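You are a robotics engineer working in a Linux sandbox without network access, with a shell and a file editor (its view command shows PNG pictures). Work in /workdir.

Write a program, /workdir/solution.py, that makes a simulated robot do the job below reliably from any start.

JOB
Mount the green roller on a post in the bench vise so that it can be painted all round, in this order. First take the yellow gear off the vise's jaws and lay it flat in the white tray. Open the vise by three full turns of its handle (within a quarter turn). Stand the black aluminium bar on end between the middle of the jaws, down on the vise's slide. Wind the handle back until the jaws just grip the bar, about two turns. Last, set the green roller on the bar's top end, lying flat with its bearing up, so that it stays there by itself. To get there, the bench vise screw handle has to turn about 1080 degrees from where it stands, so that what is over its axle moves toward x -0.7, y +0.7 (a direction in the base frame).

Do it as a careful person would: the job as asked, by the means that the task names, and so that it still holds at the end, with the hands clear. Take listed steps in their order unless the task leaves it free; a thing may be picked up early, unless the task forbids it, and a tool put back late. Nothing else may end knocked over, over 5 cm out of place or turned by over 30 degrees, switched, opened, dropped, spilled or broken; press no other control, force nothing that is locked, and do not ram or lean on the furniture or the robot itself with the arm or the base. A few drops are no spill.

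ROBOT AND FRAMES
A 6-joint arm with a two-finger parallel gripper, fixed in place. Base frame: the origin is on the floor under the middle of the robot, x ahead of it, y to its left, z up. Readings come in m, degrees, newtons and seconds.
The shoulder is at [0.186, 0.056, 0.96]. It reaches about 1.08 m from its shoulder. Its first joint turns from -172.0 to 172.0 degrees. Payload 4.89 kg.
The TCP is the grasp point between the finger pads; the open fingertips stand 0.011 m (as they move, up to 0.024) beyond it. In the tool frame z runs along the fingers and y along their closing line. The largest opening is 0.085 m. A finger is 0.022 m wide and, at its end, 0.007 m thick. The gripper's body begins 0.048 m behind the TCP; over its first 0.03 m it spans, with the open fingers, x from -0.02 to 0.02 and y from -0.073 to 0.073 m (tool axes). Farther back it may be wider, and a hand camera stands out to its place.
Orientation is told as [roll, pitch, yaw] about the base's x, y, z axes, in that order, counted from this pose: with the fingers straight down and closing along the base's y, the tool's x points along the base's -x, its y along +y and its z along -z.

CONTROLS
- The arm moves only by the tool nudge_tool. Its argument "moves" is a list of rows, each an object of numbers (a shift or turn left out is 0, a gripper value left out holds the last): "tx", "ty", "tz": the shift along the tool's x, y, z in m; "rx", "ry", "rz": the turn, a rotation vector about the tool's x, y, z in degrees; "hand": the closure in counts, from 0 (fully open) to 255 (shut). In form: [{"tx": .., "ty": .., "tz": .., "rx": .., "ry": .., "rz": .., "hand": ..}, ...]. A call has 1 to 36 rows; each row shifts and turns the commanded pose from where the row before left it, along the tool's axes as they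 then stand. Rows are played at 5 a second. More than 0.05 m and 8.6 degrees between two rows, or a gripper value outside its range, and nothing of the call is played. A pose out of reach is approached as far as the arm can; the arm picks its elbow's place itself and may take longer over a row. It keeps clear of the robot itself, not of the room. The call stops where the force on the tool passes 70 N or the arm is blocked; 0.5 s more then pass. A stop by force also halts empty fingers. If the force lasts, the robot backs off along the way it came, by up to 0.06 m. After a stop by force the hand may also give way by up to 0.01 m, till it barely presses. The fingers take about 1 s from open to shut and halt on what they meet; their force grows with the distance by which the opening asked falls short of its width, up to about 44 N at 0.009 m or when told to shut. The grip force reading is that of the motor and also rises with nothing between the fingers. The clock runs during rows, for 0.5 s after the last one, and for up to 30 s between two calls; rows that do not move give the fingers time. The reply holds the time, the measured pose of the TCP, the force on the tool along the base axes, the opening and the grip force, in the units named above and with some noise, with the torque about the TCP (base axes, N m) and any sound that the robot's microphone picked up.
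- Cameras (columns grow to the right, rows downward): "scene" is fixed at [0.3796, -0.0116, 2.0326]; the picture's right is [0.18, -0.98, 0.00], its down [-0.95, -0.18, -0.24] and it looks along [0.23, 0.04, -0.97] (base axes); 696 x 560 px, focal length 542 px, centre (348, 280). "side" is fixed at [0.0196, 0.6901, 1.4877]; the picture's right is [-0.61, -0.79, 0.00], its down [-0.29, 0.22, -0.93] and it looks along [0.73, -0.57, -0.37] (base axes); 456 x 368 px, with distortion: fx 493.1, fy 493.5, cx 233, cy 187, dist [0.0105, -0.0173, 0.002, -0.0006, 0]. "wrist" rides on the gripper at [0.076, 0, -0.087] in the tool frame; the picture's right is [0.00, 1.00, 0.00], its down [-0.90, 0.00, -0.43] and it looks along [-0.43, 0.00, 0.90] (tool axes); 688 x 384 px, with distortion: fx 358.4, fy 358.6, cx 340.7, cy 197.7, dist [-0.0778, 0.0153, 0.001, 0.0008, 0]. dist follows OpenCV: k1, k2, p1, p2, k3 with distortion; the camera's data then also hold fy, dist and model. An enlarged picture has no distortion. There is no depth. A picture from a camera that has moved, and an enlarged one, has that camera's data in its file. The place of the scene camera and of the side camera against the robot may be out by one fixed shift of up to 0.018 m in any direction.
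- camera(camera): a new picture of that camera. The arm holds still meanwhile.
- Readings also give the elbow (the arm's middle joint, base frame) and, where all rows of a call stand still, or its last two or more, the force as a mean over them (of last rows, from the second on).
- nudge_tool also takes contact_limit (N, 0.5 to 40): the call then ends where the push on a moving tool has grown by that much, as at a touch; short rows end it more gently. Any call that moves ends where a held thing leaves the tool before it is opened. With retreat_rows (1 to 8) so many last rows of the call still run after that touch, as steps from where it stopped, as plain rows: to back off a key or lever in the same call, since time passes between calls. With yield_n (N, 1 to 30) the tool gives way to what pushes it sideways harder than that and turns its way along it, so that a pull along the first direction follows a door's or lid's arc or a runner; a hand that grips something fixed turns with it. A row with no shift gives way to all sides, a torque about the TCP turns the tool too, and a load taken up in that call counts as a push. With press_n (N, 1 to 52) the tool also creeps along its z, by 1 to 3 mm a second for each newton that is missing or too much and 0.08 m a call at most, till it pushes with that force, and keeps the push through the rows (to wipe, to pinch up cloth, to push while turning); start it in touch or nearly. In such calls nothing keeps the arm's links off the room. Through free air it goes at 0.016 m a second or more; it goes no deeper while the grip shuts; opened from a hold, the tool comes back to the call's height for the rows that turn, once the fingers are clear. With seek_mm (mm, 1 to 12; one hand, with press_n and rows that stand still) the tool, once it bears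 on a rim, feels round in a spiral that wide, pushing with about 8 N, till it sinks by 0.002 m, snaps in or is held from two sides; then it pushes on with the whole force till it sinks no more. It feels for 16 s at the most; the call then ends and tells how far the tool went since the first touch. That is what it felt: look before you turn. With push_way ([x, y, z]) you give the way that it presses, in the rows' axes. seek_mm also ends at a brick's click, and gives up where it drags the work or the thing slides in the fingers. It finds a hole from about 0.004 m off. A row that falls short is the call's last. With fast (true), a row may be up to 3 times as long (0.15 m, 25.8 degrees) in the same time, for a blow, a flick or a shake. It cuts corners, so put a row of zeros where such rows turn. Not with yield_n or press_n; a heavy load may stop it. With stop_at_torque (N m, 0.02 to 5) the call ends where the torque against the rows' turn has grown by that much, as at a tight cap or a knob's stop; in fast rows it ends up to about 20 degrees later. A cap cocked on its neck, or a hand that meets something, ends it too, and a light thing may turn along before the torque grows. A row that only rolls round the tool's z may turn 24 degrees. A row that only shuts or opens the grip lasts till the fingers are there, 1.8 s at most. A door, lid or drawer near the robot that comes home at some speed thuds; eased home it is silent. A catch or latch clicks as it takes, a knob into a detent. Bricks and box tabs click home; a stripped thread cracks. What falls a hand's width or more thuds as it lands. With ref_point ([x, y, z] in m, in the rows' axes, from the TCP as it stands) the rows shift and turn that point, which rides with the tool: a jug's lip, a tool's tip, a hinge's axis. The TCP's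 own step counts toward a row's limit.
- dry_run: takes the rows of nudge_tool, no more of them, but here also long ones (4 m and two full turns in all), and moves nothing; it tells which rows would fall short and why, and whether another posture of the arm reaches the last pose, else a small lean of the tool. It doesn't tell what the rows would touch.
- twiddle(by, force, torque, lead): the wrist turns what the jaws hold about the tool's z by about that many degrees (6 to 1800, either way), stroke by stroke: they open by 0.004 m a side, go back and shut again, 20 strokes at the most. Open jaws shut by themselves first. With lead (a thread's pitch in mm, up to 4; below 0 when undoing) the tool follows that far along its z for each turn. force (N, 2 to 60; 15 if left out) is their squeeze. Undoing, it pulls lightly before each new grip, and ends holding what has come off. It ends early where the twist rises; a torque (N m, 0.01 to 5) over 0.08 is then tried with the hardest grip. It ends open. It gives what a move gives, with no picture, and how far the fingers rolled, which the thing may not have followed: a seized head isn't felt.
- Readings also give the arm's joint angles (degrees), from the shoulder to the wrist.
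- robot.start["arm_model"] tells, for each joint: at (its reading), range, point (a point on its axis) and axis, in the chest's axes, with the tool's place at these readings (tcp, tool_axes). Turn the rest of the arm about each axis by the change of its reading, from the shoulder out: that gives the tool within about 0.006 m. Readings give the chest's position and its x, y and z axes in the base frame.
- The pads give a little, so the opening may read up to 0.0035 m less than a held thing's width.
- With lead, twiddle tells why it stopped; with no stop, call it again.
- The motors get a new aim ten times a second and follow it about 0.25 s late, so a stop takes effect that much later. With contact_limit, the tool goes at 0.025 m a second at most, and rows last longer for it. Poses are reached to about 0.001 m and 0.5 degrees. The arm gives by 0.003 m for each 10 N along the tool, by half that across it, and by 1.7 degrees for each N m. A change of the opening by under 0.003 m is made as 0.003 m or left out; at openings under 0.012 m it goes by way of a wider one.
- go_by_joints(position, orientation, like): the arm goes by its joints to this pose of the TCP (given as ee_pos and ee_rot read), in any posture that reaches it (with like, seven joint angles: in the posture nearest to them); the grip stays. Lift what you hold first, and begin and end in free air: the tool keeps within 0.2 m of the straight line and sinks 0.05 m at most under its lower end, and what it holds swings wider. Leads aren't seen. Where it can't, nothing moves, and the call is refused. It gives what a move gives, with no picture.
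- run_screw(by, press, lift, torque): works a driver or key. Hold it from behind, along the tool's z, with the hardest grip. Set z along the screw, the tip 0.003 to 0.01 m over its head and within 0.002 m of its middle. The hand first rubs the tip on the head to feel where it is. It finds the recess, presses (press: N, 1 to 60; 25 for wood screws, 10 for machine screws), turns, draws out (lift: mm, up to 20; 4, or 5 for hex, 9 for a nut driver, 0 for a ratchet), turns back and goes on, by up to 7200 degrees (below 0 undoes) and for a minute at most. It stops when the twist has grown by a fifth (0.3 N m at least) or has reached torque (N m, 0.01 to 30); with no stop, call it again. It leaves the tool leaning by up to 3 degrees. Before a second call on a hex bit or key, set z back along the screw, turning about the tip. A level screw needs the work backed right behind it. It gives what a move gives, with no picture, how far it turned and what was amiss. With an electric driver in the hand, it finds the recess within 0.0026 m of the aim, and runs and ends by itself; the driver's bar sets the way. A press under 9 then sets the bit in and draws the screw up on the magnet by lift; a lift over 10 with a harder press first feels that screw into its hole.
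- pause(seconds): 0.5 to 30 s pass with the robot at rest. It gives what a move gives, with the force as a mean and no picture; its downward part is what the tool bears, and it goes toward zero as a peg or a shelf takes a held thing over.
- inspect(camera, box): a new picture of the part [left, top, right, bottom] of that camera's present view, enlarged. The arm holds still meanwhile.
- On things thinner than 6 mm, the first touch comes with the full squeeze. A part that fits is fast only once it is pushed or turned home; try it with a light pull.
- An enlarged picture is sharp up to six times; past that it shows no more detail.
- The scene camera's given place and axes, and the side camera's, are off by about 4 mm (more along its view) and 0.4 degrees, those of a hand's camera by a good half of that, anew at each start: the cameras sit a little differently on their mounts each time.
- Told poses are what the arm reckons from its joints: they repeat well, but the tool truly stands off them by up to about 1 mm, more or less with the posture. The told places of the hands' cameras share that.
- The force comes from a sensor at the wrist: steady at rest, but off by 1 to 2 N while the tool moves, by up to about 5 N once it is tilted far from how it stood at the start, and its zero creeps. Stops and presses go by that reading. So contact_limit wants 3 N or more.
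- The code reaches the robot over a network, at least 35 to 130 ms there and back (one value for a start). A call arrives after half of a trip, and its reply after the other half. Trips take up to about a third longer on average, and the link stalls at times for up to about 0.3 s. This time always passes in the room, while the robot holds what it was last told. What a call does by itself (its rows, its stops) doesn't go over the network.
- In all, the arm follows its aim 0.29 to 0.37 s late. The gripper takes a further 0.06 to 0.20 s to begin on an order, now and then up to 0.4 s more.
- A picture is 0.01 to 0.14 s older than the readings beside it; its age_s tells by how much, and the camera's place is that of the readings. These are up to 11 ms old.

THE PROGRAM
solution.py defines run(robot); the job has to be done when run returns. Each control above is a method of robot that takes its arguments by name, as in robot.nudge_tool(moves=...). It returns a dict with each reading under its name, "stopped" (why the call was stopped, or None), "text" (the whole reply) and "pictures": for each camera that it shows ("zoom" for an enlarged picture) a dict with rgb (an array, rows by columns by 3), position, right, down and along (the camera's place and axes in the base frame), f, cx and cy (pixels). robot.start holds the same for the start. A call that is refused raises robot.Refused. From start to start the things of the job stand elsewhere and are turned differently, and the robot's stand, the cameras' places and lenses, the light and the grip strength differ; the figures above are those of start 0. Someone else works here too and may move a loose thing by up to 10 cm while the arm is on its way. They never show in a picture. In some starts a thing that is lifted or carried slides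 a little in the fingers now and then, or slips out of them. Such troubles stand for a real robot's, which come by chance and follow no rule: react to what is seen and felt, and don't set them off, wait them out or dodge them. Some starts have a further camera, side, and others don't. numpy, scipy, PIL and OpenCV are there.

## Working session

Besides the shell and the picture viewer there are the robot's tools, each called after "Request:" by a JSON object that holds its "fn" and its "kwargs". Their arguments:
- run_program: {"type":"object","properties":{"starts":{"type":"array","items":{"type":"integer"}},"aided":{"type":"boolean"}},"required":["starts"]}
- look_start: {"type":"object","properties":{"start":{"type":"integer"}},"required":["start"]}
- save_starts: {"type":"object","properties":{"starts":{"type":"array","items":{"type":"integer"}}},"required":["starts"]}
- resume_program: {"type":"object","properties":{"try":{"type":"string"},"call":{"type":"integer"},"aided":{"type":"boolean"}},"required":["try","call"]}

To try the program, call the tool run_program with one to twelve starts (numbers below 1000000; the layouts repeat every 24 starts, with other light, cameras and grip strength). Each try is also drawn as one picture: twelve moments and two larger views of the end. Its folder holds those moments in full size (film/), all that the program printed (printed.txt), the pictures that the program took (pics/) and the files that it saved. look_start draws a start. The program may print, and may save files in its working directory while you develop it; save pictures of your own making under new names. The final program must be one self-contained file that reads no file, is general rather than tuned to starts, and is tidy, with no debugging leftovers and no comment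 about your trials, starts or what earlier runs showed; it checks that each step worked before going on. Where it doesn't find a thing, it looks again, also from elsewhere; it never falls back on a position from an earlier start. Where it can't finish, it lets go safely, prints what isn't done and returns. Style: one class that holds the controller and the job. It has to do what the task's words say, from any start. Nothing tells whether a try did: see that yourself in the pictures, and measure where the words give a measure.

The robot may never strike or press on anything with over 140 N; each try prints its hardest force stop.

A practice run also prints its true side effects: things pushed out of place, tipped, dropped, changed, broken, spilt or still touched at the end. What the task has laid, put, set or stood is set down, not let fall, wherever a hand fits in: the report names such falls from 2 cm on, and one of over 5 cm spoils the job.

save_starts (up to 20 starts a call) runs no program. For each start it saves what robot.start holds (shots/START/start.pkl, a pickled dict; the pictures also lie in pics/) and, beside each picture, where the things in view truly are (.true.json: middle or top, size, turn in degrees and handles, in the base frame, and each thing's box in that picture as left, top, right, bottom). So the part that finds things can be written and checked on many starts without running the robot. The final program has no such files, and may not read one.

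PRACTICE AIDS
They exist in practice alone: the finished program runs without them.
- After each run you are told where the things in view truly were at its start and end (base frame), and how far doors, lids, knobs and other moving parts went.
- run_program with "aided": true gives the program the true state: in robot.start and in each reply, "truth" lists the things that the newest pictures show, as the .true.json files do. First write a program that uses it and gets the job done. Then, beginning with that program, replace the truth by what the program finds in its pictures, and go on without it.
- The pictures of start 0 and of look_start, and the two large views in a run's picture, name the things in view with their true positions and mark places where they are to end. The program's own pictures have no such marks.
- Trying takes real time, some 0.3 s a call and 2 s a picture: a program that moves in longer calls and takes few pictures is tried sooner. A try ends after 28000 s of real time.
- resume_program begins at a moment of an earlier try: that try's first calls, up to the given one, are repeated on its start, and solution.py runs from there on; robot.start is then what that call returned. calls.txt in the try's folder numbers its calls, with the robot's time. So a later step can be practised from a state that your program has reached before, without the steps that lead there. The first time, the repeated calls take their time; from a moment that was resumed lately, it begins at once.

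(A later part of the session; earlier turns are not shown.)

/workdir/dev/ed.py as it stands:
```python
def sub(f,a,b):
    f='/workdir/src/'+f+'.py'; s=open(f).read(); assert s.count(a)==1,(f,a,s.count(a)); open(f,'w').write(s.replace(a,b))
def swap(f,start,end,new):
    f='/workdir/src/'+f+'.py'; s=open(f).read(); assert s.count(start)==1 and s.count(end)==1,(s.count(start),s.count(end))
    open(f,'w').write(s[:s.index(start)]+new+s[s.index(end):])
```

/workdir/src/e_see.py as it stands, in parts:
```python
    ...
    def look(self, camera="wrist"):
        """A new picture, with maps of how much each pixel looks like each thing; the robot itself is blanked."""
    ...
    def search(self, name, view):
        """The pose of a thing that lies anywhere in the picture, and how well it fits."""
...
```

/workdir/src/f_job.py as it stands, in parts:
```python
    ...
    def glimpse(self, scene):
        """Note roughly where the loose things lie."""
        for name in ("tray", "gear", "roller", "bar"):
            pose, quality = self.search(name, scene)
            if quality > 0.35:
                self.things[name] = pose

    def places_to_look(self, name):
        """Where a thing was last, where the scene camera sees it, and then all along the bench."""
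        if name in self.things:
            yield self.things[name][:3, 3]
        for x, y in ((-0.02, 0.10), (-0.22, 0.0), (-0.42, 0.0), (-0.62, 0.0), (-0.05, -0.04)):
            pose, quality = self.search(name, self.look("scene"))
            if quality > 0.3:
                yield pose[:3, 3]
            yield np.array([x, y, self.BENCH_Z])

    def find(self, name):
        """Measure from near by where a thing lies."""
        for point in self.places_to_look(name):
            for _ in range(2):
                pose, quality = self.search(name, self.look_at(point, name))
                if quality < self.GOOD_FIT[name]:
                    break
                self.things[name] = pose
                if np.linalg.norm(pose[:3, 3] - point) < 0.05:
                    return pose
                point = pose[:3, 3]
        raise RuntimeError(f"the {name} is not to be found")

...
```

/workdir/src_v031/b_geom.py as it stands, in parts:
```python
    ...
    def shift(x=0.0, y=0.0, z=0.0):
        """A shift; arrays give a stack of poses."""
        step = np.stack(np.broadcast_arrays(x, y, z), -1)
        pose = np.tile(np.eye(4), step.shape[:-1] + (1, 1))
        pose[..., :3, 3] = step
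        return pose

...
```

```bash
cd /workdir && cat src/b_geom.py src/c_motion.py
```

```text
    # ------------------------------------------------------------------ geometry

    @staticmethod
    def turn(axis, degrees):
        """Turns about x (0), y (1) or z (2); an array of angles gives a stack of poses."""
        angle = np.radians(degrees)
        pose = np.tile(np.eye(4), np.shape(angle) + (1, 1))
        i, j = (axis + 1) % 3, (axis + 2) % 3
        pose[..., i, i] = pose[..., j, j] = np.cos(angle)
        pose[..., j, i] = np.sin(angle)
        pose[..., i, j] = -np.sin(angle)
        return pose

    @staticmethod
    def shift(x=0.0, y=0.0, z=0.0):
        """A shift; arrays give a stack of poses."""
        step = np.stack(np.broadcast_arrays(x, y, z), -1)
        pose = np.tile(np.eye(4), step.shape[:-1] + (1, 1))
        pose[..., :3, 3] = step
        return pose

    def motion(self, move, spin):
        """Poses from shifts and rotation vectors."""
        pose = self.shift(*np.moveaxis(move, -1, 0))
        pose[..., :3, :3] = Rotation.from_rotvec(spin, degrees=True).as_matrix()
        return pose

    @staticmethod
    def apply(pose, points):
        return np.asarray(points) @ np.swapaxes(pose[..., :3, :3], -1, -2) + pose[..., None, :3, 3]

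    @staticmethod
    def grid(*ranges):
        """All combinations of values from the ranges, as one array for each range."""
        return np.array(list(itertools.product(*ranges)), float).T

    @staticmethod
    def wrap(degrees, period=360.0):
        return (degrees + period / 2) % period - period / 2

    @staticmethod
    def yaw(pose, axis=0):
        return np.degrees(np.arctan2(pose[..., 1, axis], pose[..., 0, axis]))

    @staticmethod
    def difference(a, b):
        """The shift and the rotation vector that lead from pose a to pose b, in a's axes."""
        step = np.linalg.inv(a) @ b
        return step[..., :3, 3], Rotation.from_matrix(step[..., :3, :3]).as_rotvec(degrees=True)

    def attitude(self, heading, tilt):
        """Level fingers that lean from straight down toward the camera's side, which faces `heading`."""
        return self.turn(2, np.add(heading, 180.0)) @ self.turn(1, tilt) @ self.FINGERS_DOWN

    def line(self, corners, step=0.02, turn_step=6.0):
        """Poses along straight lines through the corners, without the first."""
        poses = []
        for a, b in zip(corners, corners[1:]):
            move, spin = self.difference(a, b)
            count = int(max(np.linalg.norm(move) / step, np.linalg.norm(spin) / turn_step)) + 1
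            share = np.linspace(0, 1, count + 1)[1:, None]
            poses.extend(a @ self.motion(share * move, share * spin))
        return np.array(poses)

    # ---------------------------------------------------------------- kinematics

    @property
    def tool_in_base(self):
        roll, pitch, yaw = self.reading["ee_rot"]
        return (self.shift(*self.reading["ee_pos"]) @ self.turn(2, yaw) @ self.turn(1, pitch)
                @ self.turn(0, roll) @ self.FINGERS_DOWN)

    @property
    def tool(self):
        return np.linalg.inv(self.vise) @ self.tool_in_base

    @property
    def joints(self):
        return np.array(self.reading["joint angles"], float)[self.JOINTS]

    @property
    def arm_base(self):
        return np.linalg.inv(self.vise) @ self.shift(*self.shoulder)

    def links(self, joints):
        """The frames of upper arm, forearm, first and second wrist link, and of the tool."""
        q = np.moveaxis(np.asarray(joints, float), -1, 0)
        upper = self.arm_base @ self.turn(2, q[0]) @ self.turn(1, q[1])
        fore = upper @ self.shift(z=self.UPPER_ARM) @ self.turn(1, q[2])
        wrist = fore @ self.shift(y=self.SIDE_STEP, z=self.FOREARM) @ self.turn(1, -q[3])
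        hand = wrist @ self.shift(self.WRIST) @ self.turn(0, 90 - q[4])
        tool = hand @ self.shift(z=-self.TOOL) @ self.turn(2, -q[5]) @ self.FINGERS_DOWN
        return upper, fore, wrist, hand, tool

    def solve_joints(self, poses):
        """Joint angles (elbow up) for tool poses, and whether each can be reached."""
        tool = np.linalg.inv(self.arm_base) @ poses
        x, y = np.moveaxis(tool[..., :2, 3] - self.TOOL * tool[..., :2, 2], -1, 0)
        side = np.arcsin(np.minimum(self.SIDE_STEP / np.hypot(x, y), 1))
        swing = self.wrap(np.degrees(np.arctan2(y, x) - side))
        hand = self.turn(2, -swing) @ tool @ self.FINGERS_DOWN @ self.shift(z=self.TOOL)
        pitch = np.degrees(np.arctan2(hand[..., 0, 2], hand[..., 2, 2]))
        bend = np.degrees(np.arcsin(np.clip(hand[..., 1, 2], -1, 1)))
        roll = -self.yaw(self.turn(0, bend) @ self.turn(1, -pitch) @ hand)
        ahead = hand[..., 0, 3] - self.WRIST * np.cos(np.radians(pitch))
        up = hand[..., 2, 3] + self.WRIST * np.sin(np.radians(pitch))
        a, b = self.UPPER_ARM, self.FOREARM
        elbow = np.arccos(np.clip((ahead ** 2 + up ** 2 - a * a - b * b) / (2 * a * b), -1, 1))
        lean = np.degrees(np.arctan2(ahead, up) - np.arctan2(b * np.sin(elbow), a + b * np.cos(elbow)))
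        elbow = np.degrees(elbow)
        q = np.stack([swing, lean, elbow, (lean + elbow - pitch + 76) % 360 - 76, bend + 90, roll], -1)
        return q, ((q > self.JOINT_LOW) & (q < self.JOINT_HIGH)).all(-1) & (self.off_mast(q) > 0)

    def off_mast(self, joints):
        """How far the first joint may swing before the arm meets the mast on its stand, or the mast's head."""
        swing, lean, elbow = np.moveaxis(joints[..., :3], -1, 0)
        wrist = self.UPPER_ARM * np.cos(np.radians(lean)) + self.FOREARM * np.cos(np.radians(lean + elbow))
        least = np.maximum(np.interp(lean, (25, 30, 40, 45, 50, 60), (-107, -110, -114, -119, -127, -148)),
                           np.interp(wrist, (0.49, 0.53, 0.62), (-150, -85, -65)))
        return np.minimum(swing - least, np.interp(lean, (-20, -10, 20), (75, 87, 124)) - swing)

    def strain(self, joints):
        """A cost that rises as joints near their limits."""
        spares = [joints - self.JOINT_LOW, self.JOINT_HIGH - joints, self.off_mast(joints)[..., None]]
        return 2 * np.exp(-np.concatenate(spares, -1).clip(0) / 6).sum(-1)

    # ---------------------------------------------------------------- collisions

    def gap_at(self, handle_angle):
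        return self.first_gap + self.PITCH * handle_angle / 360

    @property
    def jaw_gap(self):
        return self.gap_at(self.handle_angle)

    @staticmethod
    def beads(rods):
        """Rows of (x, y, z, radius) that fill rods given as (end, end, radius)."""
        rows = []
        for a, b, radius in rods:
            count = int(np.linalg.norm(np.subtract(b, a)) / max(1.2 * radius, 0.006)) + 2
            rows.append(np.c_[np.linspace(a, b, count), np.full(count, radius)])
        return np.vstack(rows)

    @staticmethod
    def fingertip(opening):
        """How far the fingertips stand beyond the TCP."""
        return 0.024 - 0.013 * ((opening - 0.009) / 0.076) ** 2

    def hand_beads(self, opening):
        """The fingers, their links, the body and the camera, in the tool frame."""
        y, tip = opening / 2, self.fingertip(opening)
        knuckle = (0.056 + min(0.007, 0.16 * opening), -0.064 - 0.3 * opening)
        rods = [((x, y + 0.0035, tip - 0.0035), (x, y + 0.0035, tip - 0.034), 0.0035)
                for x in (-0.0075, 0, 0.0075)]
        for s in (-1, 1):
            rods += [((0.0045 * s, y + 0.0095, tip - 0.010), (0.0045 * s, y + 0.0095, tip - 0.036), 0.0035),
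                     ((0.008 * s, y + 0.008, tip - 0.046), (0.008 * s, y + 0.022, tip - 0.054), 0.0075),
                     ((0.007 * s, y + 0.022, tip - 0.054), (0.007 * s, *knuckle), 0.008),
                     ((0.013 * s, y + 0.007, tip - 0.044), (0.013 * s, 0.013, -0.080), 0.007)]
        rods += [((0, *knuckle), (0, 0.030, -0.095), 0.012), ((0, 0.012, -0.064), (0, 0.024, -0.085), 0.017)]
        finger = self.beads(rods)
        body = self.beads([((0, 0, -0.125), (0, 0, -0.20), 0.046),
                           ((-0.048, -0.022, -0.089), (-0.048, 0.022, -0.089), 0.011),
                           ((-0.045, -0.020, -0.113), (-0.045, 0.020, -0.113), 0.016),
                           ((0.081, -0.005, -0.100), (0.081, 0.005, -0.100), 0.024)])
        return np.vstack([finger, finger * (1, -1, 1, 1), body])

    def disc(self, name):
        """The radius of the gear or the roller, and the heights of its rim's lower and upper edge."""
        if name == "roller":
            return self.ROLLER_RADIUS, 0.0, self.ROLLER_HEIGHT
        low = (self.GEAR_HEIGHT - self.GEAR_DISC) * self.gear_on_hub
        return self.GEAR_RADIUS, low, low + self.GEAR_DISC

    def width(self, name):
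        """The width of a thing where it is gripped: the gear is taken by its hub, if that is on top."""
        if name == "bar":
            return self.BAR_WIDTH
        return 2 * (self.HUB_RADIUS if name == "gear" and not self.gear_on_hub else self.disc(name)[0])

    def thing_beads(self, name):
        if name == "bar":
            end = self.BAR_LENGTH / 2 - 0.005
            return self.beads([((-end, y, z), (end, y, z), 0.006)
                               for y in (-0.005, 0.005) for z in (-0.005, 0.005)])
        radius, low, high = self.disc(name)
        half = (high - low) / 2
        ring = self.apply(self.turn(2, np.arange(0, 360, 20)), [(radius - half, 0, low + half)])[:, 0]
        return np.c_[np.vstack([ring, (0, 0, half)]), np.full(len(ring) + 1, half)]

    def arm_beads(self, frames):
        """The beads of each arm link for the frames that `links` gives, with room to spare."""
        side = self.SIDE_STEP
        shapes = [[((0, side, 0.1), (0, side, self.UPPER_ARM), 0.072)],
                  [((0, side, 0), (0, 0, 0), 0.075), ((0, 0.007, 0), (0, 0.007, self.FOREARM), 0.058)],
                  [((0, -side - 0.01, 0), (0, 0, 0), 0.06), ((-0.02, 0, 0), (self.WRIST, 0, 0), 0.06)],
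                  [((0, 0, 0.02), (0, 0, -0.06), 0.058)]]
        return [self.place(frame, self.beads(rods)) for frame, rods in zip(frames, shapes)]

    def place(self, poses, beads):
        points = self.apply(poses, beads[:, :3])
        return np.concatenate([points, np.broadcast_to(beads[:, 3:], points.shape[:-1] + (1,))], -1)

    def obstacles(self, skip=()):
        """Boxes as (pose, lowest corner, highest corner)."""
        boxes = [(name, np.eye(4), low, high) for name, low, high in self.FIXTURES]
        boxes += [(name, self.shift(self.jaw_gap), low, high) for name, low, high in self.SLIDING_PARTS]
        handle = self.shift(self.jaw_gap + self.HANDLE_X, 0, self.AXLE_Z) @ self.turn(0, self.handle_angle)
        boxes.append(("handle", handle, (-0.008, -0.008, -self.HANDLE_LENGTH - 0.005), (0.008, 0.008, 0.025)))
        for name, pose in self.things.items():
            if name == "tray":
                (x, y), top, wall = self.TRAY_HALF, self.TRAY_HEIGHT, 0.004
                boxes += [(name, pose @ self.turn(2, angle), (a - wall, -b, 0), (a, b, top))
                          for angle, a, b in ((0, x, y), (90, y, x), (180, x, y), (270, y, x))]
            elif name == "bar":
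                half = np.array([self.BAR_LENGTH, self.BAR_WIDTH, self.BAR_WIDTH]) / 2
                boxes.append((name, pose, -half, half))
            else:
                radius, _, top = self.disc(name)
                boxes += [(name, pose @ self.turn(2, angle), (-radius, -0.42 * radius, 0), (radius, 0.42 * radius, top))
                          for angle in (0, 45, 90, 135)]
                boxes.append((name, pose, (-0.01, -0.01, 0), (0.01, 0.01, self.BEARING_TOP)))
        return [box[1:] for box in boxes if box[0] not in skip]

    def overhangs(self, beads, skip):
        """For each obstacle, how far the beads' middles lie outside it along each of its axes, and its top."""
        points = np.ascontiguousarray(beads.reshape(-1, 4)[:, :3].T, np.float32)
        for pose, low, high in self.obstacles(skip):
            axes, half = pose[:3, :3], np.subtract(high, low) / 2
            middle = np.add(low, high) / 2 + pose[:3, 3] @ axes
            outside = np.float32(axes.T) @ points
            outside -= np.float32(middle[:, None])
            np.abs(outside, out=outside)
            outside -= np.float32(half[:, None])
            yield np.maximum(outside, 0, out=outside), axes, axes[2] @ middle + np.abs(axes[2]) @ half

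    def distance(self, beads, skip=()):
        """How far each set of beads stays from the obstacles."""
        squares = np.inf
        for outside, _, _ in self.overhangs(beads, skip):
            squares = np.minimum(squares, np.einsum("ij,ij->j", outside, outside))
        return (np.sqrt(squares).reshape(beads.shape[:-1]) - beads[..., 3]).min(-1)

    def rise_needed(self, beads, skip=()):
        """How far each set of beads must be raised to pass over what lies below or just beside it."""
        heights, radii = beads.reshape(-1, 4)[:, 2:].T
        ground = np.zeros(len(heights))
        for outside, axes, top in self.overhangs(beads, skip):
            aside = np.linalg.norm(outside[np.abs(axes[2]) < 0.1], axis=0)
            ground[(aside < radii + 0.007) & (ground < top)] = top
        return (ground + radii - heights).reshape(beads.shape[:-1]).max(-1)

    def clearance(self, joints, opening, held=None, skip=()):
        """How far arm, hand and load stay from the room and from the robot's own body."""
        frames = self.links(joints)
        hand = self.hand_beads(opening)
        if held:
            hand = np.vstack([hand, self.place(held[1], self.thing_beads(held[0]))])
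            skip = (*skip, held[0])
        arm = self.arm_beads(frames)
        room = self.distance(np.concatenate([*arm, self.place(frames[-1], hand)], -2), skip)
        ball = self.place(frames[-1], np.array([(0, 0, -0.045, 0.085), (0.07, 0, -0.10, 0.035)]))
        column = self.place(self.arm_base + 0 * frames[0], self.beads([((0, 0, 0), (0, 0, -0.3), 0.12)]))
        body = np.concatenate([arm[0], arm[1], column], -2)
        apart = np.linalg.norm(ball[..., :, None, :3] - body[..., None, :, :3], axis=-1)
        own = (apart - ball[..., :, None, 3] - body[..., None, :, 3]).min((-1, -2))
        return np.minimum(room, own + 0.02)

    def room_at(self, poses, opening, held=None, skip=()):
        """The clearance at tool poses; -1 where they are out of reach."""
        joints, reached = self.solve_joints(poses)
        room = np.full(reached.shape, -1.0)
        if reached.any():
            room[reached] = self.clearance(joints[reached], opening, held, skip)
        return room

    def room_along(self, poses, opening, held=None, skip=()):
        """The least clearance along a path; -1 if the arm cannot follow it smoothly."""
        joints, reached = self.solve_joints(poses)
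        if not reached.all() or (len(poses) > 1 and np.abs(np.diff(joints, axis=0)).max() > 30):
            return -1.0
        return self.clearance(joints, opening, held, skip).min()

    # -------------------------------------------------------------------- motion

    @property
    def opening(self):
        return float(np.clip(self.reading["finger_gap"], 0, self.FULL_OPENING))

    def play(self, poses, **options):
        """Lead the tool through the poses; gives the reason if it was stopped."""
        for first in range(0, len(poses), 36):
            part = np.concatenate([[self.tool], poses[first:first + 36]])
            steps = np.hstack(self.difference(part[:-1], part[1:]))
            rows = [dict(zip(("tx", "ty", "tz", "rx", "ry", "rz"), map(float, step))) for step in steps]
            self.reading = self.robot.nudge_tool(moves=rows, **options)
            if self.reading["stopped"]:
                return self.reading["stopped"]
            move, spin = self.difference(self.tool, part[-1])
            if np.linalg.norm(move) > 0.006 or np.linalg.norm(spin) > 2.5:
                return "the arm fell short"
        return None

    def move(self, *corners, step=0.02, **options):
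        return self.play(self.line([self.tool, *corners], step), **options)

    def set_hand(self, opening):
        counts = int(round(255 * (1 - np.clip(opening / self.FULL_OPENING, 0, 1))))
        self.reading = self.robot.nudge_tool(moves=[{"hand": counts}, {"hand": counts}])

    def joint_path(self, corners, step, turn_step):
        """Joint angles along straight lines in joint space, with short steps of the tool."""
        path = []
        for a, b in zip(corners, corners[1:]):
            poses = self.links(np.linspace(a, b, 21))[-1]
            move, spin = (np.linalg.norm(part, axis=1).max() for part in self.difference(poses[:-1], poses[1:]))
            count = int(20 * max(move / step, spin / turn_step)) + 1
            path.extend(np.linspace(a, b, count + 1)[1:])

    def route(self, goal):
        """Corners in joint space that lead through free air to the goal, found by growing ways from both ends."""
        ends = np.array([self.joints, goal])
        tips = self.links(ends)[-1][:, :3, 3]
        spare = self.clearance(ends, self.opening, self.held) - 0.003
        least_swing = min(2.0, self.off_mast(ends).min() - 1)
        margin = 0.03

        def free(a, b):
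            path = self.joint_path([a, b], 0.015, 6.0)
            away = np.linalg.norm(self.links(path)[-1][:, None, :3, 3] - tips, axis=-1)
            needed = np.minimum(margin, (spare + 0.15 * away).min(1))
            return (self.off_mast(path).min() > least_swing
                    and (self.clearance(path, self.opening, self.held) > needed).all())

        def shorten(corners):
            reach = next(k for k in range(len(corners) - 1, 0, -1) if k == 1 or free(corners[0], corners[k]))
            return [corners[0]] + (shorten(corners[reach:]) if reach < len(corners) - 1 else [corners[-1]])

        if free(*ends):
            return list(ends)
        trees = [[ends[0]]], [[ends[1]]]
        for attempt in range(2000):
            margin = np.interp(attempt, (200, 800), (0.03, 0.01))
            own, other = trees[attempt % 2], trees[1 - attempt % 2]
            via = own[self.random.integers(len(own))][-1]
            via = via + self.random.uniform(0, 0.6) * (other[0][0] - via) - (0, self.random.uniform(0, 20), 0, 0, 0, 0)
            via = via + self.random.normal(0, self.random.uniform(0, min(40, attempt)), 6) * (0.5, 0.5, 1, 1, 1, 1)
            via = np.clip(via, self.JOINT_LOW, self.JOINT_HIGH)
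            ways = [min(tree, key=lambda way: np.abs(way[-1] - via).sum()) for tree in trees]
            joined = [free(way[-1], via) for way in ways]
            if all(joined):
                return shorten(ways[0] + [via] + ways[1][::-1])
            for tree, way in itertools.compress(zip(trees, ways), joined):
                tree.append(way + [via])
        raise RuntimeError("found no free way for the arm")

    def free_path(self, pose):
        """Tool poses that lead through free air to the pose."""
        goal, reached = self.solve_joints(pose)
        if not reached:
            raise RuntimeError("a pose is out of reach")
        return self.links(self.joint_path(self.route(goal), 0.04, 7.5))[-1]

    def travel(self, pose):
        for _ in range(3):
            stopped = self.play(self.free_path(pose))
            if not stopped:
                return
            if "fell short" not in stopped and "left the tool" not in stopped:
                break
        raise RuntimeError(f"the arm did not get through ({stopped})")
```

```bash
cd /workdir && cat src/d_plan.py; cat build.sh; cat dev/ed.py; cat dev/logwrap.py
```

```text
    # ------------------------------------------------------------ grips and ways

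    def grip_opening(self, name, spare):
        return min(self.width(name) + 2 * spare, self.FULL_OPENING)

    def pinch(self, name, point, heading, tilt, roll=0.0):
        """Tool poses whose pads close round `point` with their lowest corner level with it."""
        tip, lean = self.fingertip(self.width(name)), np.radians(tilt)
        drop = tip * np.cos(lean) + 0.011 * np.abs(np.sin(lean))
        ahead = (tip - 0.005) * np.sin(lean) - 0.006 * np.clip(np.divide(tilt, 45), -1, 1) * np.cos(lean)
        return (self.shift(*np.moveaxis(point, -1, 0)) @ self.turn(2, heading) @ self.turn(0, roll)
                @ self.shift(-ahead, 0, drop) @ self.attitude(0, tilt))

    def viewpoint(self, pose, point, distance=0.23):
        """Tool poses, turned like `pose`, from which the hand's camera looks at the point."""
        ahead = self.CAMERA_AT + np.multiply.outer(distance, self.CAMERA_AIM)
        return self.shift(*point) @ self.shift(*-pose[..., :3, 3].T) @ pose @ self.shift(*-ahead.T)

    def carry_path(self, start, end, held, spin):
        """A low way for a load between two tool poses, on which it turns by `spin` about the vertical.

        The load goes along a straight line as seen from above, and no higher than it must.
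        """
        name, grip = held
        first, last = (start @ grip)[:3, 3], (end @ grip)[:3, 3]
        tip_over = self.difference(start, self.turn(2, -spin) @ end)[1]
        count = int(max(np.linalg.norm(last - first) / 0.02, (abs(spin) + np.linalg.norm(tip_over)) / 6)) + 3
        share = np.linspace(0, 1, count)[:, None]
        poses = np.tile(np.eye(4), (count, 1, 1))
        poses[:, :3, :3] = start[:3, :3] @ Rotation.from_rotvec(share * tip_over, degrees=True).as_matrix()
        poses = self.turn(2, share[:, 0] * spin) @ poses
        poses[:, :3, 3] = first + share * (last - first) - (poses @ grip)[:, :3, 3]
        beads = np.vstack([self.hand_beads(self.width(name)), self.place(grip, self.thing_beads(name))])
        height = poses[:, 2, 3] + self.rise_needed(self.place(poses, beads), (name, "overhead")) + 0.016
        steps = np.abs(np.arange(count) - np.arange(count)[:, None])
        poses[:, 2, 3] = (height - 0.018 * np.maximum(steps - 1, 0)).max(1)
        return poses

    def way(self, start, end, held):
        """The carry path that turns the short way round if it can, else the long way, or None."""
        spin = self.wrap(self.yaw(end, 1) - self.yaw(start, 1))
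        lift, opening = self.shift(z=0.004), self.width(held[0])
        for spin in (spin, spin - np.copysign(360, spin))[:1 + (abs(spin) > 60)]:
            path = self.carry_path(start, end, held, spin)
            rise, fall = self.line([path[0], lift @ start], 0.008), self.line([path[-1], lift @ end], 0.008)
            if (self.room_along(path, opening, held) > 0.004 and self.room_along(fall, opening, held) > 0.0003
                    and self.room_along(rise, opening, held, tuple(self.things)) > 0.0003):
                return path
        return None

    def rate(self, poses, name, spare):
        """The cost of standing at tool poses with the fingers round a thing: infinite if they cannot."""
        opening = self.grip_opening(name, spare)
        room = self.room_at(poses, opening, skip=(name, "bench"))
        fits = room > 0.001
        for lift, needed in ((0.0, 0.0), (0.015, 0.001), (0.035, 0.001)):
            fits[fits] = self.room_at(self.shift(z=lift) @ poses[fits], opening, skip=(name,)) > needed
        cost = 4 * np.exp(-room.clip(0) / 0.004) + self.strain(self.solve_joints(poses)[0])
        return np.where(fits, cost, np.inf)

    def rate_grasps(self, poses, name):
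        """The cost of grasps, with that of the look at the thing that goes before."""
        cost = self.rate(poses, name, 0.003)
        fits = np.isfinite(cost)
        views = self.viewpoint(poses[fits], self.things[name][:3, 3])
        fits[fits] = self.room_at(views, self.FULL_OPENING) > 0.010
        steepness = -(poses[:, 2, :3] @ self.CAMERA_AIM)
        return np.where(fits, cost + 3 * (1 - steepness), np.inf)

    def choose(self, name, costs, grasps, releases):
        """The cheapest grasp and release that have a way between them, or None."""
        wrist_travel = np.abs(self.solve_joints(grasps)[0] - self.solve_joints(releases)[0])[:, 3:].sum(1)
        for index in np.argsort(costs + wrist_travel / 120)[:min(150, np.isfinite(costs).sum())]:
            grasp, release = grasps[index], releases[index]
            if self.way(grasp, release, (name, np.linalg.inv(grasp) @ self.things[name])) is not None:
                return grasp, release
        return None

    def plan_disc(self, name, spots, spot_costs):
        """How to take the gear or the roller so that it can be laid flat at one of the spots."""
        lift = np.array([0, 0, self.GEAR_DISC + 0.001 if name == "gear" else 0.002])
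        headings = np.arange(0, 360, 7.5)
        options = []
        for tilt in (-46, -41, -35, -28, -20, -10, 0, 10, 20, 28, 35, 41, 46, 51, 56, 61):
            grasps = self.things[name] @ self.pinch(name, lift, headings, tilt)
            releases = self.pinch(name, spots[:, None] + lift, headings, tilt).reshape(-1, 4, 4)
            take = self.rate_grasps(grasps, name)
            leave = self.rate(releases, name, 0.004) + np.repeat(spot_costs, len(headings))
            i, j = np.array(list(itertools.product(np.argsort(take)[:24:3], np.argsort(leave)[:6]))).T
            options.append((take[i] + leave[j] + abs(tilt) / 60, grasps[i], releases[j]))
        return self.choose(name, *map(np.concatenate, zip(*options)))

    def spots(self, name):
        """Places for the roller on the post or for the gear in the tray, where those near a wall cost more."""
        if name == "roller":
            return self.post[None], np.zeros(1)
        free = self.TRAY_HALF - self.GEAR_RADIUS - 0.012
        shares = np.array(list(itertools.product((-1, -0.5, 0, 0.5, 1), repeat=2)))
        spots = np.c_[shares * free, np.full(len(shares), self.TRAY_FLOOR)]
        return self.apply(self.things["tray"], spots), 1.5 * (shares ** 2).sum(1)

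    def free_spots(self, name):
        """The most open places on the bench for the gear or the roller, and their costs."""
        poses, costs = (part[::24] for part in self.parking_places(name))
        best = np.argsort(costs)[:6]
        return poses[best, :3, 3], costs[best]

    def bar_grasps(self, offsets, tilts, heights, rolls=(0,)):
        """Grasps of the lying bar, the bar's pose for each with x toward its far end, and their costs."""
        bar = self.things["bar"]
        end, facing, offset, tilt, height, roll = np.array(list(itertools.product(
            (0, 180), (0, 180), offsets, tilts, heights, rolls))).T
        lying = self.shift(*bar[:3, 3]) @ self.turn(2, self.yaw(bar) + end)
        points = (lying @ self.shift(-offset, 0, height - self.BAR_WIDTH / 2))[:, :3, 3]
        poses = self.pinch("bar", points, self.yaw(lying) + facing, tilt, roll)
        return poses, lying, self.rate_grasps(poses, "bar") + 200 * height + np.abs(roll) / 8

    def standing_bar(self, heading):
        """The bar's pose on the slide, its x axis down and its z axis toward `heading`."""
        middle = self.shift(self.jaw_gap / 2, 0, self.SLIDE_Z + self.BAR_LENGTH / 2)
        return middle @ self.turn(2, heading) @ self.turn(1, 90)

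    def plan_bar(self):
        """How to take the lying bar by one end so that it can be stood between the jaws."""
        grasps, lying, take = self.bar_grasps((0.032, 0.042), np.arange(-50, 61, 10), (0.002, 0.006))
        options = []
        for heading, across in ((90, 0), (270, 0), (0, 2), (180, 2)):
            releases = self.standing_bar(heading) @ np.linalg.inv(lying) @ grasps
            options.append((take + self.rate(releases, "bar", 0.006) + across, grasps, releases))
        return self.choose("bar", *map(np.concatenate, zip(*options)))

    def plan_bar_shift(self):
        """How to draw the bar out to an open part of the bench, from where it can be stood up."""
        bar = self.things["bar"]
        grasps, _, take = self.bar_grasps((0.0, 0.025, 0.048), (-30, -15, 0, 15, 30, 45), (0.003, 0.008, 0.012),
                                          (-20, -13, -7, 0, 7, 13, 20))
        goals = [self.shift(x, y, bar[2, 3]) @ self.turn(2, self.yaw(bar) + spin)
                 for x in (-0.30, -0.34, -0.38) for y in (0.0, -0.015) for spin in (0, -25, 25, -50, 50, -75, 75)]
        effort = [np.linalg.norm(move) / 0.1 + abs(spin[2]) / 40
                  for move, spin in (self.difference(bar, goal) for goal in goals)]
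        for index in np.argsort(effort):
            goal = goals[index]
            if self.distance(self.place(goal, self.thing_beads("bar")), ("bar", "bench")) < 0.015:
                continue
            self.things["bar"] = goal
            useful = self.plan_bar() is not None
            self.things["bar"] = bar
            releases = goal @ np.linalg.inv(bar) @ grasps
            for best in np.argsort(take)[:min(40, np.isfinite(take).sum()) * useful]:
                track = self.shift(z=0.004) @ self.line([grasps[best], releases[best]], 0.008)
                if (self.room_along(track, self.BAR_WIDTH, ("bar", np.linalg.inv(grasps[best]) @ bar)) > 0.0005
                        and np.isfinite(self.rate(releases[best:best + 1], "bar", 0.004)[0])):
                    return grasps[best], releases[best]
        return None

    def goals(self, name):
        """The poses in which a thing is where the job wants it, and their costs."""
        if name == "bar":
            return self.standing_bar(np.array([90, 270, 0, 180])), np.array([0, 0, 2, 2])
        spots, costs = self.spots(name)
        spins = self.turn(2, np.arange(0, 360, 7.5))
        return (self.shift(*spots.T)[:, None] @ spins).reshape(-1, 4, 4), np.repeat(costs, len(spins))

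    def parking_places(self, name):
        """Poses on the open bench in which a thing can be laid aside, and their costs."""
        x, y, spin = self.grid(np.arange(-0.28, -0.50, -0.03), (-0.01, 0.01, 0.03), range(0, 360, 15))
        poses = self.shift(x, y, self.BENCH_Z + self.BAR_WIDTH / 2 * (name == "bar")) @ self.turn(2, spin)
        room = self.distance(self.place(poses, self.thing_beads(name)), (name, "bench"))
        return poses, np.where(room > 0.01, 10 * np.exp(-room.clip(0) / 0.02), np.inf)

    def plan_release(self, goals, costs):
        """The way that brings the load to the best of the goals, and the tool's pose there; or None."""
        name, grip = self.held
        releases = goals @ np.linalg.inv(grip)
        move, spin = (np.linalg.norm(part, axis=1) for part in self.difference(self.tool, releases))
        costs = costs + self.rate(releases, name, 0.004) + move / 0.1 + spin / 20
        releases = releases[np.argsort(costs)[:min(60, np.isfinite(costs).sum())]]
        for release in releases:
            path = self.way(self.tool, release, self.held)
            if path is not None:
                return path, release
        for release in releases:
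            above = self.way(release, release, self.held)
            if above is not None:
                return self.free_path(above[-1]), release
        return None

    def crank_poses(self, style, angles, back=0.0):
        """Tool poses that put the shut fingertips just through the plane in which the handle turns.

        The style is (heading, sway, tilt, roll); the sway keeps the wrist on a narrower round than the fingers.
        """
        heading, sway, tilt, roll = style
        across, down = np.sin(np.radians(angles)), np.cos(np.radians(angles))
        attitude = self.attitude(180 + heading - sway * across, tilt) @ self.turn(2, roll)
        crossing = self.shift(self.gap_at(angles) + self.HANDLE_X + back, self.CRANK_RADIUS * across,
                              self.AXLE_Z - self.CRANK_RADIUS * down)
        return crossing @ attitude @ self.shift(z=0.013 / np.abs(attitude[..., 0, 2]) - self.fingertip(0))

    def plan_crank(self):
        """The style, near to square on and far from the arm's limits, in which the fingers go round the axle."""
        styles = np.array(list(itertools.product(range(-48, 49, 8), (0, 10, 20), range(52, 109, 8), (0, 90, -90, 180))))
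        angles, backs = np.r_[0:361:15, 720:1081:15], np.repeat((0.0, 0.04), 25)
        rings = self.crank_poses(styles.T[..., None], angles, backs)
        joints, reached = self.solve_joints(rings)
        cost = (np.hypot(styles[:, 0], styles[:, 2] - 76) / 20 + styles[:, 1] / 20 + np.abs(styles[:, 3]) / 300
                + self.strain(joints).max(1))
        for index in np.argsort(np.where(reached.all(1), cost, np.inf))[:reached.all(1).sum()]:
            if self.room_along(rings[index], 0.0, skip=("handle",)) > 0.008:
                return styles[index]
        raise RuntimeError("the hand cannot go round the handle's axle")
#!/bin/bash
cd /workdir; cat src/a_head.py src/b_geom.py src/c_motion.py src/d_plan.py src/e_see.py src/f_job.py > solution.py
[ "$1" = dev ] && cat dev/logwrap.py >> solution.py
python3 -c "import ast;ast.parse(open('/workdir/solution.py').read())"
def sub(f,a,b):
    f='/workdir/src/'+f+'.py'; s=open(f).read(); assert s.count(a)==1,(f,a,s.count(a)); open(f,'w').write(s.replace(a,b))
def swap(f,start,end,new):
    f='/workdir/src/'+f+'.py'; s=open(f).read(); assert s.count(start)==1 and s.count(end)==1,(s.count(start),s.count(end))
    open(f,'w').write(s[:s.index(start)]+new+s[s.index(end):])


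# ---- development logging
def run(robot):
    import traceback, time, functools
    np.set_printoptions(precision=4, suppress=True, linewidth=200)
    f = open('log.txt', 'w'); depth = [0]
    def short(j, x):
        if isinstance(x, np.ndarray):
            if x.shape == (4, 4): return f"P{(1000*x[:3,3]).round(1)} y{j.yaw(x):.0f} t{np.degrees(np.arccos(np.clip(abs(x[2,2]),0,1))):.1f}"
            return str(x) if x.size < 8 else f"arr{x.shape}"
        if isinstance(x, dict): return x.get('camera', 'dict')
        if isinstance(x, (list, tuple)): return '(' + ', '.join(short(j, y) for y in x[:6]) + ')'
        if isinstance(x, float): return f"{x:.4g}"
        return 'fn' if callable(x) else str(x)[:45]
    class Counting:
        n = 0
        def __getattr__(s, k):
            v = getattr(robot, k)
            if k in ('nudge_tool', 'camera', 'pause', 'inspect'):
                def call(**kw):
                    Counting.n += 1; r = v(**kw)
                    if r.get('stopped'): print('  ' * depth[0], f"#{Counting.n} STOP", r['stopped'][:70], np.round(r['contact_force'], 1), r['finger_gap'], file=f)
                    if k != 'camera' and 'truth' in r: Counting.truth = r['truth']
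                    return r
                return call
            return v
    def wrap(name):
        inner = getattr(ViseJob, name)
        def outer(j, *a, **k):
            t = time.process_time(); depth[0] += 1; extra = ''
            try: r = inner(j, *a, **k)
            finally: depth[0] -= 1
            if name == 'refine' and depth[0] and job.in_search: return r
            if name in ('has_slid', 'take') and j.held: extra = f"grip {(1000*j.held[1][:3,3]).round(1)} load {short(j, j.tool @ j.held[1])} gap {j.opening:.4f} {j.reading['finger_force']}N"
            if name in ('calibrate',): extra = f"vise {short(j, j.vise)} {j.yaw(j.vise):.2f} mount {j.difference(np.eye(4), j.mounts['wrist'])}"
            if name in ('lower',): extra = f"dz {1000*(j.tool[2,3]-a[0][2,3]):.1f}"
            if name == 'push_on_handle': extra = f'ang {a[0]:.0f}'
            if name in ('bar_stands',): extra = f"post {j.post}"
            if name in ('look_at',): extra = f"tool {short(j, j.tool)}"
            if name in ('has_lost_load',) and not r: return r
            print('  ' * depth[0], f"#{Counting.n} [{j.reading['time']:.0f}] {name}", *[short(j, x) for x in a if not isinstance(x, (dict, list)) and name not in ('deliver','plan_release','push_on_handle','wind')], '->', short(j, r), extra, f"({time.process_time()-t:.1f}s)", file=f, flush=True)
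            return r
        setattr(ViseJob, name, outer)
    search = ViseJob.search
    def search2(j, *a):
        j.in_search = True
        try: return search(j, *a)
        finally: j.in_search = False
    ViseJob.search = search2; ViseJob.in_search = False
    for name in ('spot_vise calibrate search refine look_at find has_moved has_slid plan_transfer take has_lost_load lower deliver '
                 'plan_release plan_crank wind push_on_handle look_at_gap bar_stands measure_post').split(): wrap(name)
    job = ViseJob(Counting())
    try: job.run()
    except Exception: traceback.print_exc(file=f); print(traceback.format_exc()[-400:])
    f.close()
```

```bash
cd /workdir && cp -r src src_v036 && python3 - <<'EOF'
import sys; sys.path.insert(0,'dev')
from ed import sub, swap
sub('f_job','''        """Note roughly where the loose things lie."""
        for name in ("tray", "gear", "roller", "bar"):
''','''        """Note roughly where the loose things lie; the gear, by which the vise was found, lies on the jaws."""
        self.things["gear"] = self.shift(self.jaw_gap / 2, 0, self.JAW_Z)
        for name in ("tray", "roller", "bar"):
''')
swap('f_job','    def places_to_look(self, name):','    def find(self, name):','''    def places_to_look(self, name):
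        """Where a thing was last, where the scene camera sees it, on the vise, and then all along the bench."""
        if name in self.things:
            yield self.things[name][:3, 3]
        places = [(x, y, self.BENCH_Z) for x, y in ((-0.02, 0.1), (-0.22, 0), (-0.42, 0), (-0.62, 0), (-0.05, -0.04))]
        for place in [(0, 0, self.JAW_Z)] * (name in ("gear", "roller")) + places:
            pose, quality = self.search(name, self.look("scene"))
            if quality > 0.3:
                yield pose[:3, 3]
            yield np.array(place)

''')
EOF
awk 'length>120' src/*.py; grep -h "search gear\|find gear" runs/036_start13*/log.txt | head -40; cat dev/brief.py
```

```text
 #1 [0] search gear -> (P[   3.8    6.2 1042. ] y0 t0.0, 0.9542)  (0.1s)
     #11 [27] search gear -> (P[   2.7    3.1 1042. ] y0 t0.0, 0.8539)  (0.1s)
   #11 [27] find gear -> P[   2.7    3.1 1042. ] y0 t0.0  (0.1s)
   #27 [64] search gear -> (P[-607.5   11.7  889. ] y0 t0.0, 0.919)  (0.0s)
 #27 [64] find gear -> P[-607.5   11.7  889. ] y0 t0.0  (0.1s)
 #1 [0] search gear -> (P[   5.6    3.4 1042. ] y0 t0.0, 0.9553)  (0.1s)
     #11 [28] search gear -> (P[   3.2    3.7 1042. ] y0 t0.0, 0.9152)  (0.1s)
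   #11 [28] find gear -> P[   3.2    3.7 1042. ] y0 t0.0  (0.1s)
   #26 [57] search gear -> (P[-610.1   -3.9  889. ] y0 t0.0, 0.9341)  (0.1s)
 #26 [57] find gear -> P[-610.1   -3.9  889. ] y0 t0.0  (0.1s)
 #1 [0] search gear -> (P[   2.6    5.2 1042. ] y0 t0.0, 0.947)  (0.1s)
     #11 [26] search gear -> (P[   3.1    3.7 1042. ] y0 t0.0, 0.9099)  (0.1s)
   #11 [26] find gear -> P[   3.1    3.7 1042. ] y0 t0.0  (0.1s)
   #27 [62] search gear -> (P[-606.6    6.8  889. ] y0 t0.0, 0.9619)  (0.0s)
 #27 [62] find gear -> P[-606.6    6.8  889. ] y0 t0.0  (0.1s)
 #1 [0] search gear -> (P[   2.8    5.4 1042. ] y0 t0.0, 0.9463)  (0.1s)
     #11 [27] search gear -> (P[   3.2    4.9 1042. ] y0 t0.0, 0.9241)  (0.1s)
   #11 [27] find gear -> P[   3.2    4.9 1042. ] y0 t0.0  (0.1s)
   #26 [58] search gear -> (P[-589.2   -3.7  889. ] y0 t0.0, 0.9459)  (0.1s)
 #26 [58] find gear -> P[-589.2   -3.7  889. ] y0 t0.0  (0.1s)
 #1 [0] search gear -> (P[   3.    5. 1042.] y0 t0.0, 0.9092)  (0.1s)
     #14 [32] search gear -> (P[   2.7    4.  1042. ] y0 t0.0, 0.9165)  (0.1s)
   #14 [32] find gear -> P[   2.7    4.  1042. ] y0 t0.0  (0.1s)
   #30 [64] search gear -> (P[-607.9    5.8  889. ] y0 t0.0, 0.9594)  (0.0s)
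 #30 [64] find gear -> P[-607.9    5.8  889. ] y0 t0.0  (0.1s)
 #1 [0] search gear -> (P[ 14.6  85.9 885. ] y0 t0.0, 0.8101)  (0.1s)
     #11 [29] search gear -> (None, 0)  (0.0s)
     #12 [29] search gear -> (P[ 16.8  85.6 885. ] y0 t0.0, 0.8562)  (0.1s)
     #14 [30] search gear -> (P[   9.9   14.3 1042. ] y0 t0.0, 0)  (0.0s)
     #16 [34] search gear -> (None, 0)  (0.0s)
     #17 [34] search gear -> (P[  9.1  84.8 885. ] y0 t0.0, 0.8313)  (0.1s)
     #19 [38] search gear -> (None, 0)  (0.0s)
     #21 [42] search gear -> (None, 0)  (0.0s)
     #22 [42] search gear -> (P[ 15.   85.3 885. ] y0 t0.0, 0.8601)  (0.1s)
     #24 [46] search gear -> (P[  10.2   14.4 1042. ] y0 t0.0, 0)  (0.0s)
     #26 [50] search gear -> (None, 0)  (0.0s)
     #27 [50] search gear -> (None, 0)  (0.0s)
     #29 [53] search gear -> (None, 0)  (0.0s)
     #30 [53] search gear -> (P[ 14.9  85.7 885. ] y0 t0.0, 0.8244)  (0.1s)
     #32 [60] search gear -> (None, 0)  (0.0s)
import sys,re,glob
sys.path.insert(0,'/workdir/dev')
from see import *
for run in sorted(glob.glob(f'/workdir/runs/{sys.argv[1]}_start*'),key=lambda r:int(r.split('start')[1])):
    i=int(run.split('start')[1]); L=open(run+'/log.txt').read().split('\n'); T=truth(i)[0]; out=[f'== {i}']
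    push=[]
    for l in L:
        m=re.search(r'calibrate -> (\S+) vise P\[\s*(\S+)\s+(\S+).*t0.0 (\S+)',l)
        if m: out.append(f"cal {float(m[1]):.2f} err {float(m[2])-1000*T[0,3]:.1f},{float(m[3])-1000*T[1,3]:.1f},{ViseJob.wrap(float(m[4])-ViseJob.yaw(T)):.1f}")
        m=re.search(r'push_on_handle -> \[(.*)\] ang (\S+)',l)
        if m: push.append([*map(float,m[1].split()),float(m[2])])
        m=re.search(r'measure_post .*, (\S+)\)',l)
        if m: out.append(f'post{float(m[1]):.2f}')
        m=re.search(r'look_at_gap -> (\S+)',l)
        if m: out.append(f'gap{1000*float(m[1]):.1f}')
        m=re.search(r'has_moved (\w+) -> True',l)
        if m: out.append('MOVED-'+m[1])
        if 'has_slid -> True' in l: out.append('slid')
        m=re.search(r'#(\d+).*has_lost_load -> True',l)
        if m: out.append('LOST#'+m[1])
        m=re.search(r'lower .*-> (\w+) dz (\S+)',l)
        if m: out.append(f'dz{m[2]}'+('' if m[1]=='True' else '!'))
        m=re.search(r'take (\w+) ->',l)
        if m: out.append('|'+m[1])
        if 'STOP' in l and 'changed by as much' not in l and 'left the tool' not in l: out.append('['+l.strip()[:70]+']')
        if 'bar_stands -> False' in l: out.append('NOTSTANDING')
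    if push:
        push=np.array(push); push=((push[:,:3]-np.median(push[:5,:3],0))*ViseJob.turn(0,push[:,3])[:,:3,1]).sum(1)[5:]
    print(*out, '\n     push',*np.round(push,1))
```

```bash
cd /workdir && cat dev/see.py dev/replay.py dev/pics.py; ls runs | tail -30; ls shots; ls runs/036_start135
```

```text
import pickle,json,sys,time,glob,os
src=''.join(open(f'/workdir/src/{n}.py').read() for n in ('a_head','b_geom','c_motion','d_plan','e_see','f_job'))
exec(src)
from PIL import Image
np.set_printoptions(precision=4,suppress=True,linewidth=200)
class Rb:
    def camera(s,camera): return {'pictures':{camera:s.pic}}
def truth(i):
    d={x['name']:x for x in json.load(open(f'/workdir/shots/{i%24}/pics/000_scene.true.json'))['things']}
    h=d['bench vise screw handle']; yaw=np.degrees(np.arctan2(h['axis'][1],h['axis'][0])); j=ViseJob
    V=j.shift(*h['pivot'][:2])@j.turn(2,yaw)@j.shift(-0.0823); I=np.linalg.inv(V); P=lambda p,z,y:I@j.shift(p[0],p[1],z)@j.turn(2,y)
    return V,{'gear':P(d['printed gear']['centre'],1.042,0),'roller':P(d['printed roller']['centre'],.885,0),'bar':P(d['profile offcut']['centre'],.895,d['profile offcut']['yaw']),'tray':P(d['flake tray']['top'],.885,d['flake tray']['yaw']+90)}
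def job(i):
    r=Rb(); r.start=pickle.load(open(f'/workdir/shots/{i}/start.pkl','rb')); r.pic=r.start['pictures']['scene']; return ViseJob(r)
def wrist(j,path,gap=.085):
    c=json.load(open(path.replace('.png','.json'))); c['rgb']=np.array(Image.open(path).convert('RGB')); j.robot.pic=c
    r,dn,al,p=(np.array(c[k]) for k in ('right','down','along','position'))
    z=-0.431*dn+0.902*al; z/=np.linalg.norm(z); R=np.c_[np.cross(r,z),r,z]
    j.reading=dict(j.reading,ee_pos=p-R@j.CAMERA_AT,ee_rot=Rotation.from_matrix(R@np.diag([-1,1,-1])).as_euler('xyz',degrees=True),finger_gap=gap)
    return j.look()
def err(j,a,b,period=360): return np.r_[1000*(a[:3,3]-b[:3,3]),j.wrap(j.yaw(a)-j.yaw(b),period)].round(1)
def draw(j,view,rows,scale=1):
    im=np.array(view['rgb']).copy(); im[np.isnan(view['maps']['vise'])]//=2
    for p in j.project(view,rows): cv2.circle(im,(int(p[0]*8),int(p[1]*8)),6,(255,0,0),-1,cv2.LINE_AA,3)
    return cv2.resize(im,None,fx=scale,fy=scale,interpolation=cv2.INTER_AREA)
SHOTS=sorted(int(os.path.basename(d)) for d in glob.glob('/workdir/shots/*'))
def calibrated(run):
    i=int(run.split('start')[1]); j=job(i); T,th=truth(i); V,q=j.spot_vise(j.look('scene')); j.vise=V
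    fs=sorted(glob.glob(run+'/pics/*_wrist.png')); vs=[wrist(j,f) for f in fs[2:5]]
    j.vise=V@j.spot_vise(vs[0])[0]; j.calibrate(vs); return j,T,th,fs,vs
import sys,re; sys.path.insert(0,'/workdir/dev')
from see import *
def setup(run):
    i=int(run.split('start')[1]); j=job(i%24); L=open(f'runs/{run}/log.txt').read()
    m=re.search(r'calibrate -> (\S+) vise P\[\s*(\S+)\s+(\S+).*t0.0 (\S+) mount \(array\((.*?)\), array\((.*?)\)\)',L)
    j.vise=j.shift(float(m[2])/1000,float(m[3])/1000)@j.turn(2,float(m[4])); j.mounts['wrist']=j.motion(np.array(eval(m[5])),np.array(eval(m[6])))
    fs=sorted(glob.glob(f'runs/{run}/pics/*_wrist.png'))[1:]
    return j,L,fs
def near(j,fs,p):
    best=[]
    for f in fs:
        c=json.load(open(f.replace('.png','.json')))
        r,dn,al,pp=(np.array(c[k]) for k in ('right','down','along','position'))
        z=-0.431*dn+0.902*al; z/=np.linalg.norm(z); R=np.c_[np.cross(r,z),r,z]
        best.append(np.linalg.norm(j.apply(np.linalg.inv(j.vise),[pp-R@j.CAMERA_AT])[0]-p))
    return fs[int(np.argmin(best))]
if __name__=='__main__':
  ims=[]
  for run in ('016_start3','016_start10','016_start5','016_start1'):
    j,L,fs=setup(run)
    for m in re.finditer(r'look_at \((\S+), 0, 1.042\) bar .*tool P\[\s*(\S+)\s+(\S+)\s+(\S+?)\s*\].*\n.*post \[\s*(\S+)\s+(\S+)',L):
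        f=near(j,fs,np.array([float(m[k]) for k in (2,3,4)])/1000); v=wrist(j,f)
        j.handle_angle=(2*float(m[1])-.016)/.004*360
        pose=j.shift(float(m[5])-j.jaw_gap/2,float(m[6]))@j.standing_bar(90)
        o=j.outline('bar',v,pose); im=draw(j,v,j.apply(pose,o[:,:3]))
        c=j.project(v,pose[None,:3,3]+(0,0,.03))[0].astype(int)
        ims.append(cv2.resize(np.pad(im,((100,100),(0,0),(0,0)))[c[1]+20:c[1]+180,c[0]-75:c[0]+75],None,fx=2,fy=2))
  Image.fromarray(np.vstack([np.hstack(ims[:4]),np.hstack(ims[4:])])).save('v/a.png')
import glob,re,sys,numpy as np,cv2
from PIL import Image
def timeline(run):
    ts=[float(l.split()[1]) for l in open(f'/workdir/runs/{run}/calls.txt') if l.split()[-1]=='camera']
    fs=[f for f in sorted(glob.glob(f'/workdir/runs/{run}/pics/*.png'),key=lambda f:int(f.split('/')[-1].split('_')[0])) if '/000_' not in f]
    return list(zip(ts,fs))
def at(run,t,cam='wrist'): return min((x for x in timeline(run) if cam in x[1].split('/')[-1]),key=lambda x:abs(x[0]-t))[1]
def crops(items,out='/workdir/v/a.png',cols=4,box=(48,348,194,494),scale=1):
    ims=[]
    for f,label in items:
        im=np.array(Image.open(f).convert('RGB'))[box[0]:box[1],box[2]:box[3]].copy(); im=cv2.resize(im,None,fx=scale,fy=scale,interpolation=cv2.INTER_AREA)
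        cv2.putText(im,label,(3,14),0,.45,(255,0,0),1); ims.append(im)
    while len(ims)%cols: ims.append(0*ims[0])
    Image.fromarray(np.vstack([np.hstack(ims[k:k+cols]) for k in range(0,len(ims),cols)])).save(out)
031_start123
031_start126
031_start127
031_start128
031_start129
032_start106
032_start113
032_start17
032_start23
032_start8
032_start9
033_start106
033_start113
033_start128
033_start23
034_start1
034_start106
034_start113
034_start128
035_start19
036_start130
036_start131
036_start132
036_start133
036_start134
036_start135
036_start136
036_start137
036_start138
036_start140
0
1
10
1003
1004
1005
1006
1007
1008
1009
1010
11
12
13
14
15
16
17
18
19
2
20
21
22
23
24
25
26
27
28
29
3
30
31
32
33
4
43
5
6
67
7
8
9
calls.txt
film
film.png
log.txt
pics
printed.txt
solution.py
```

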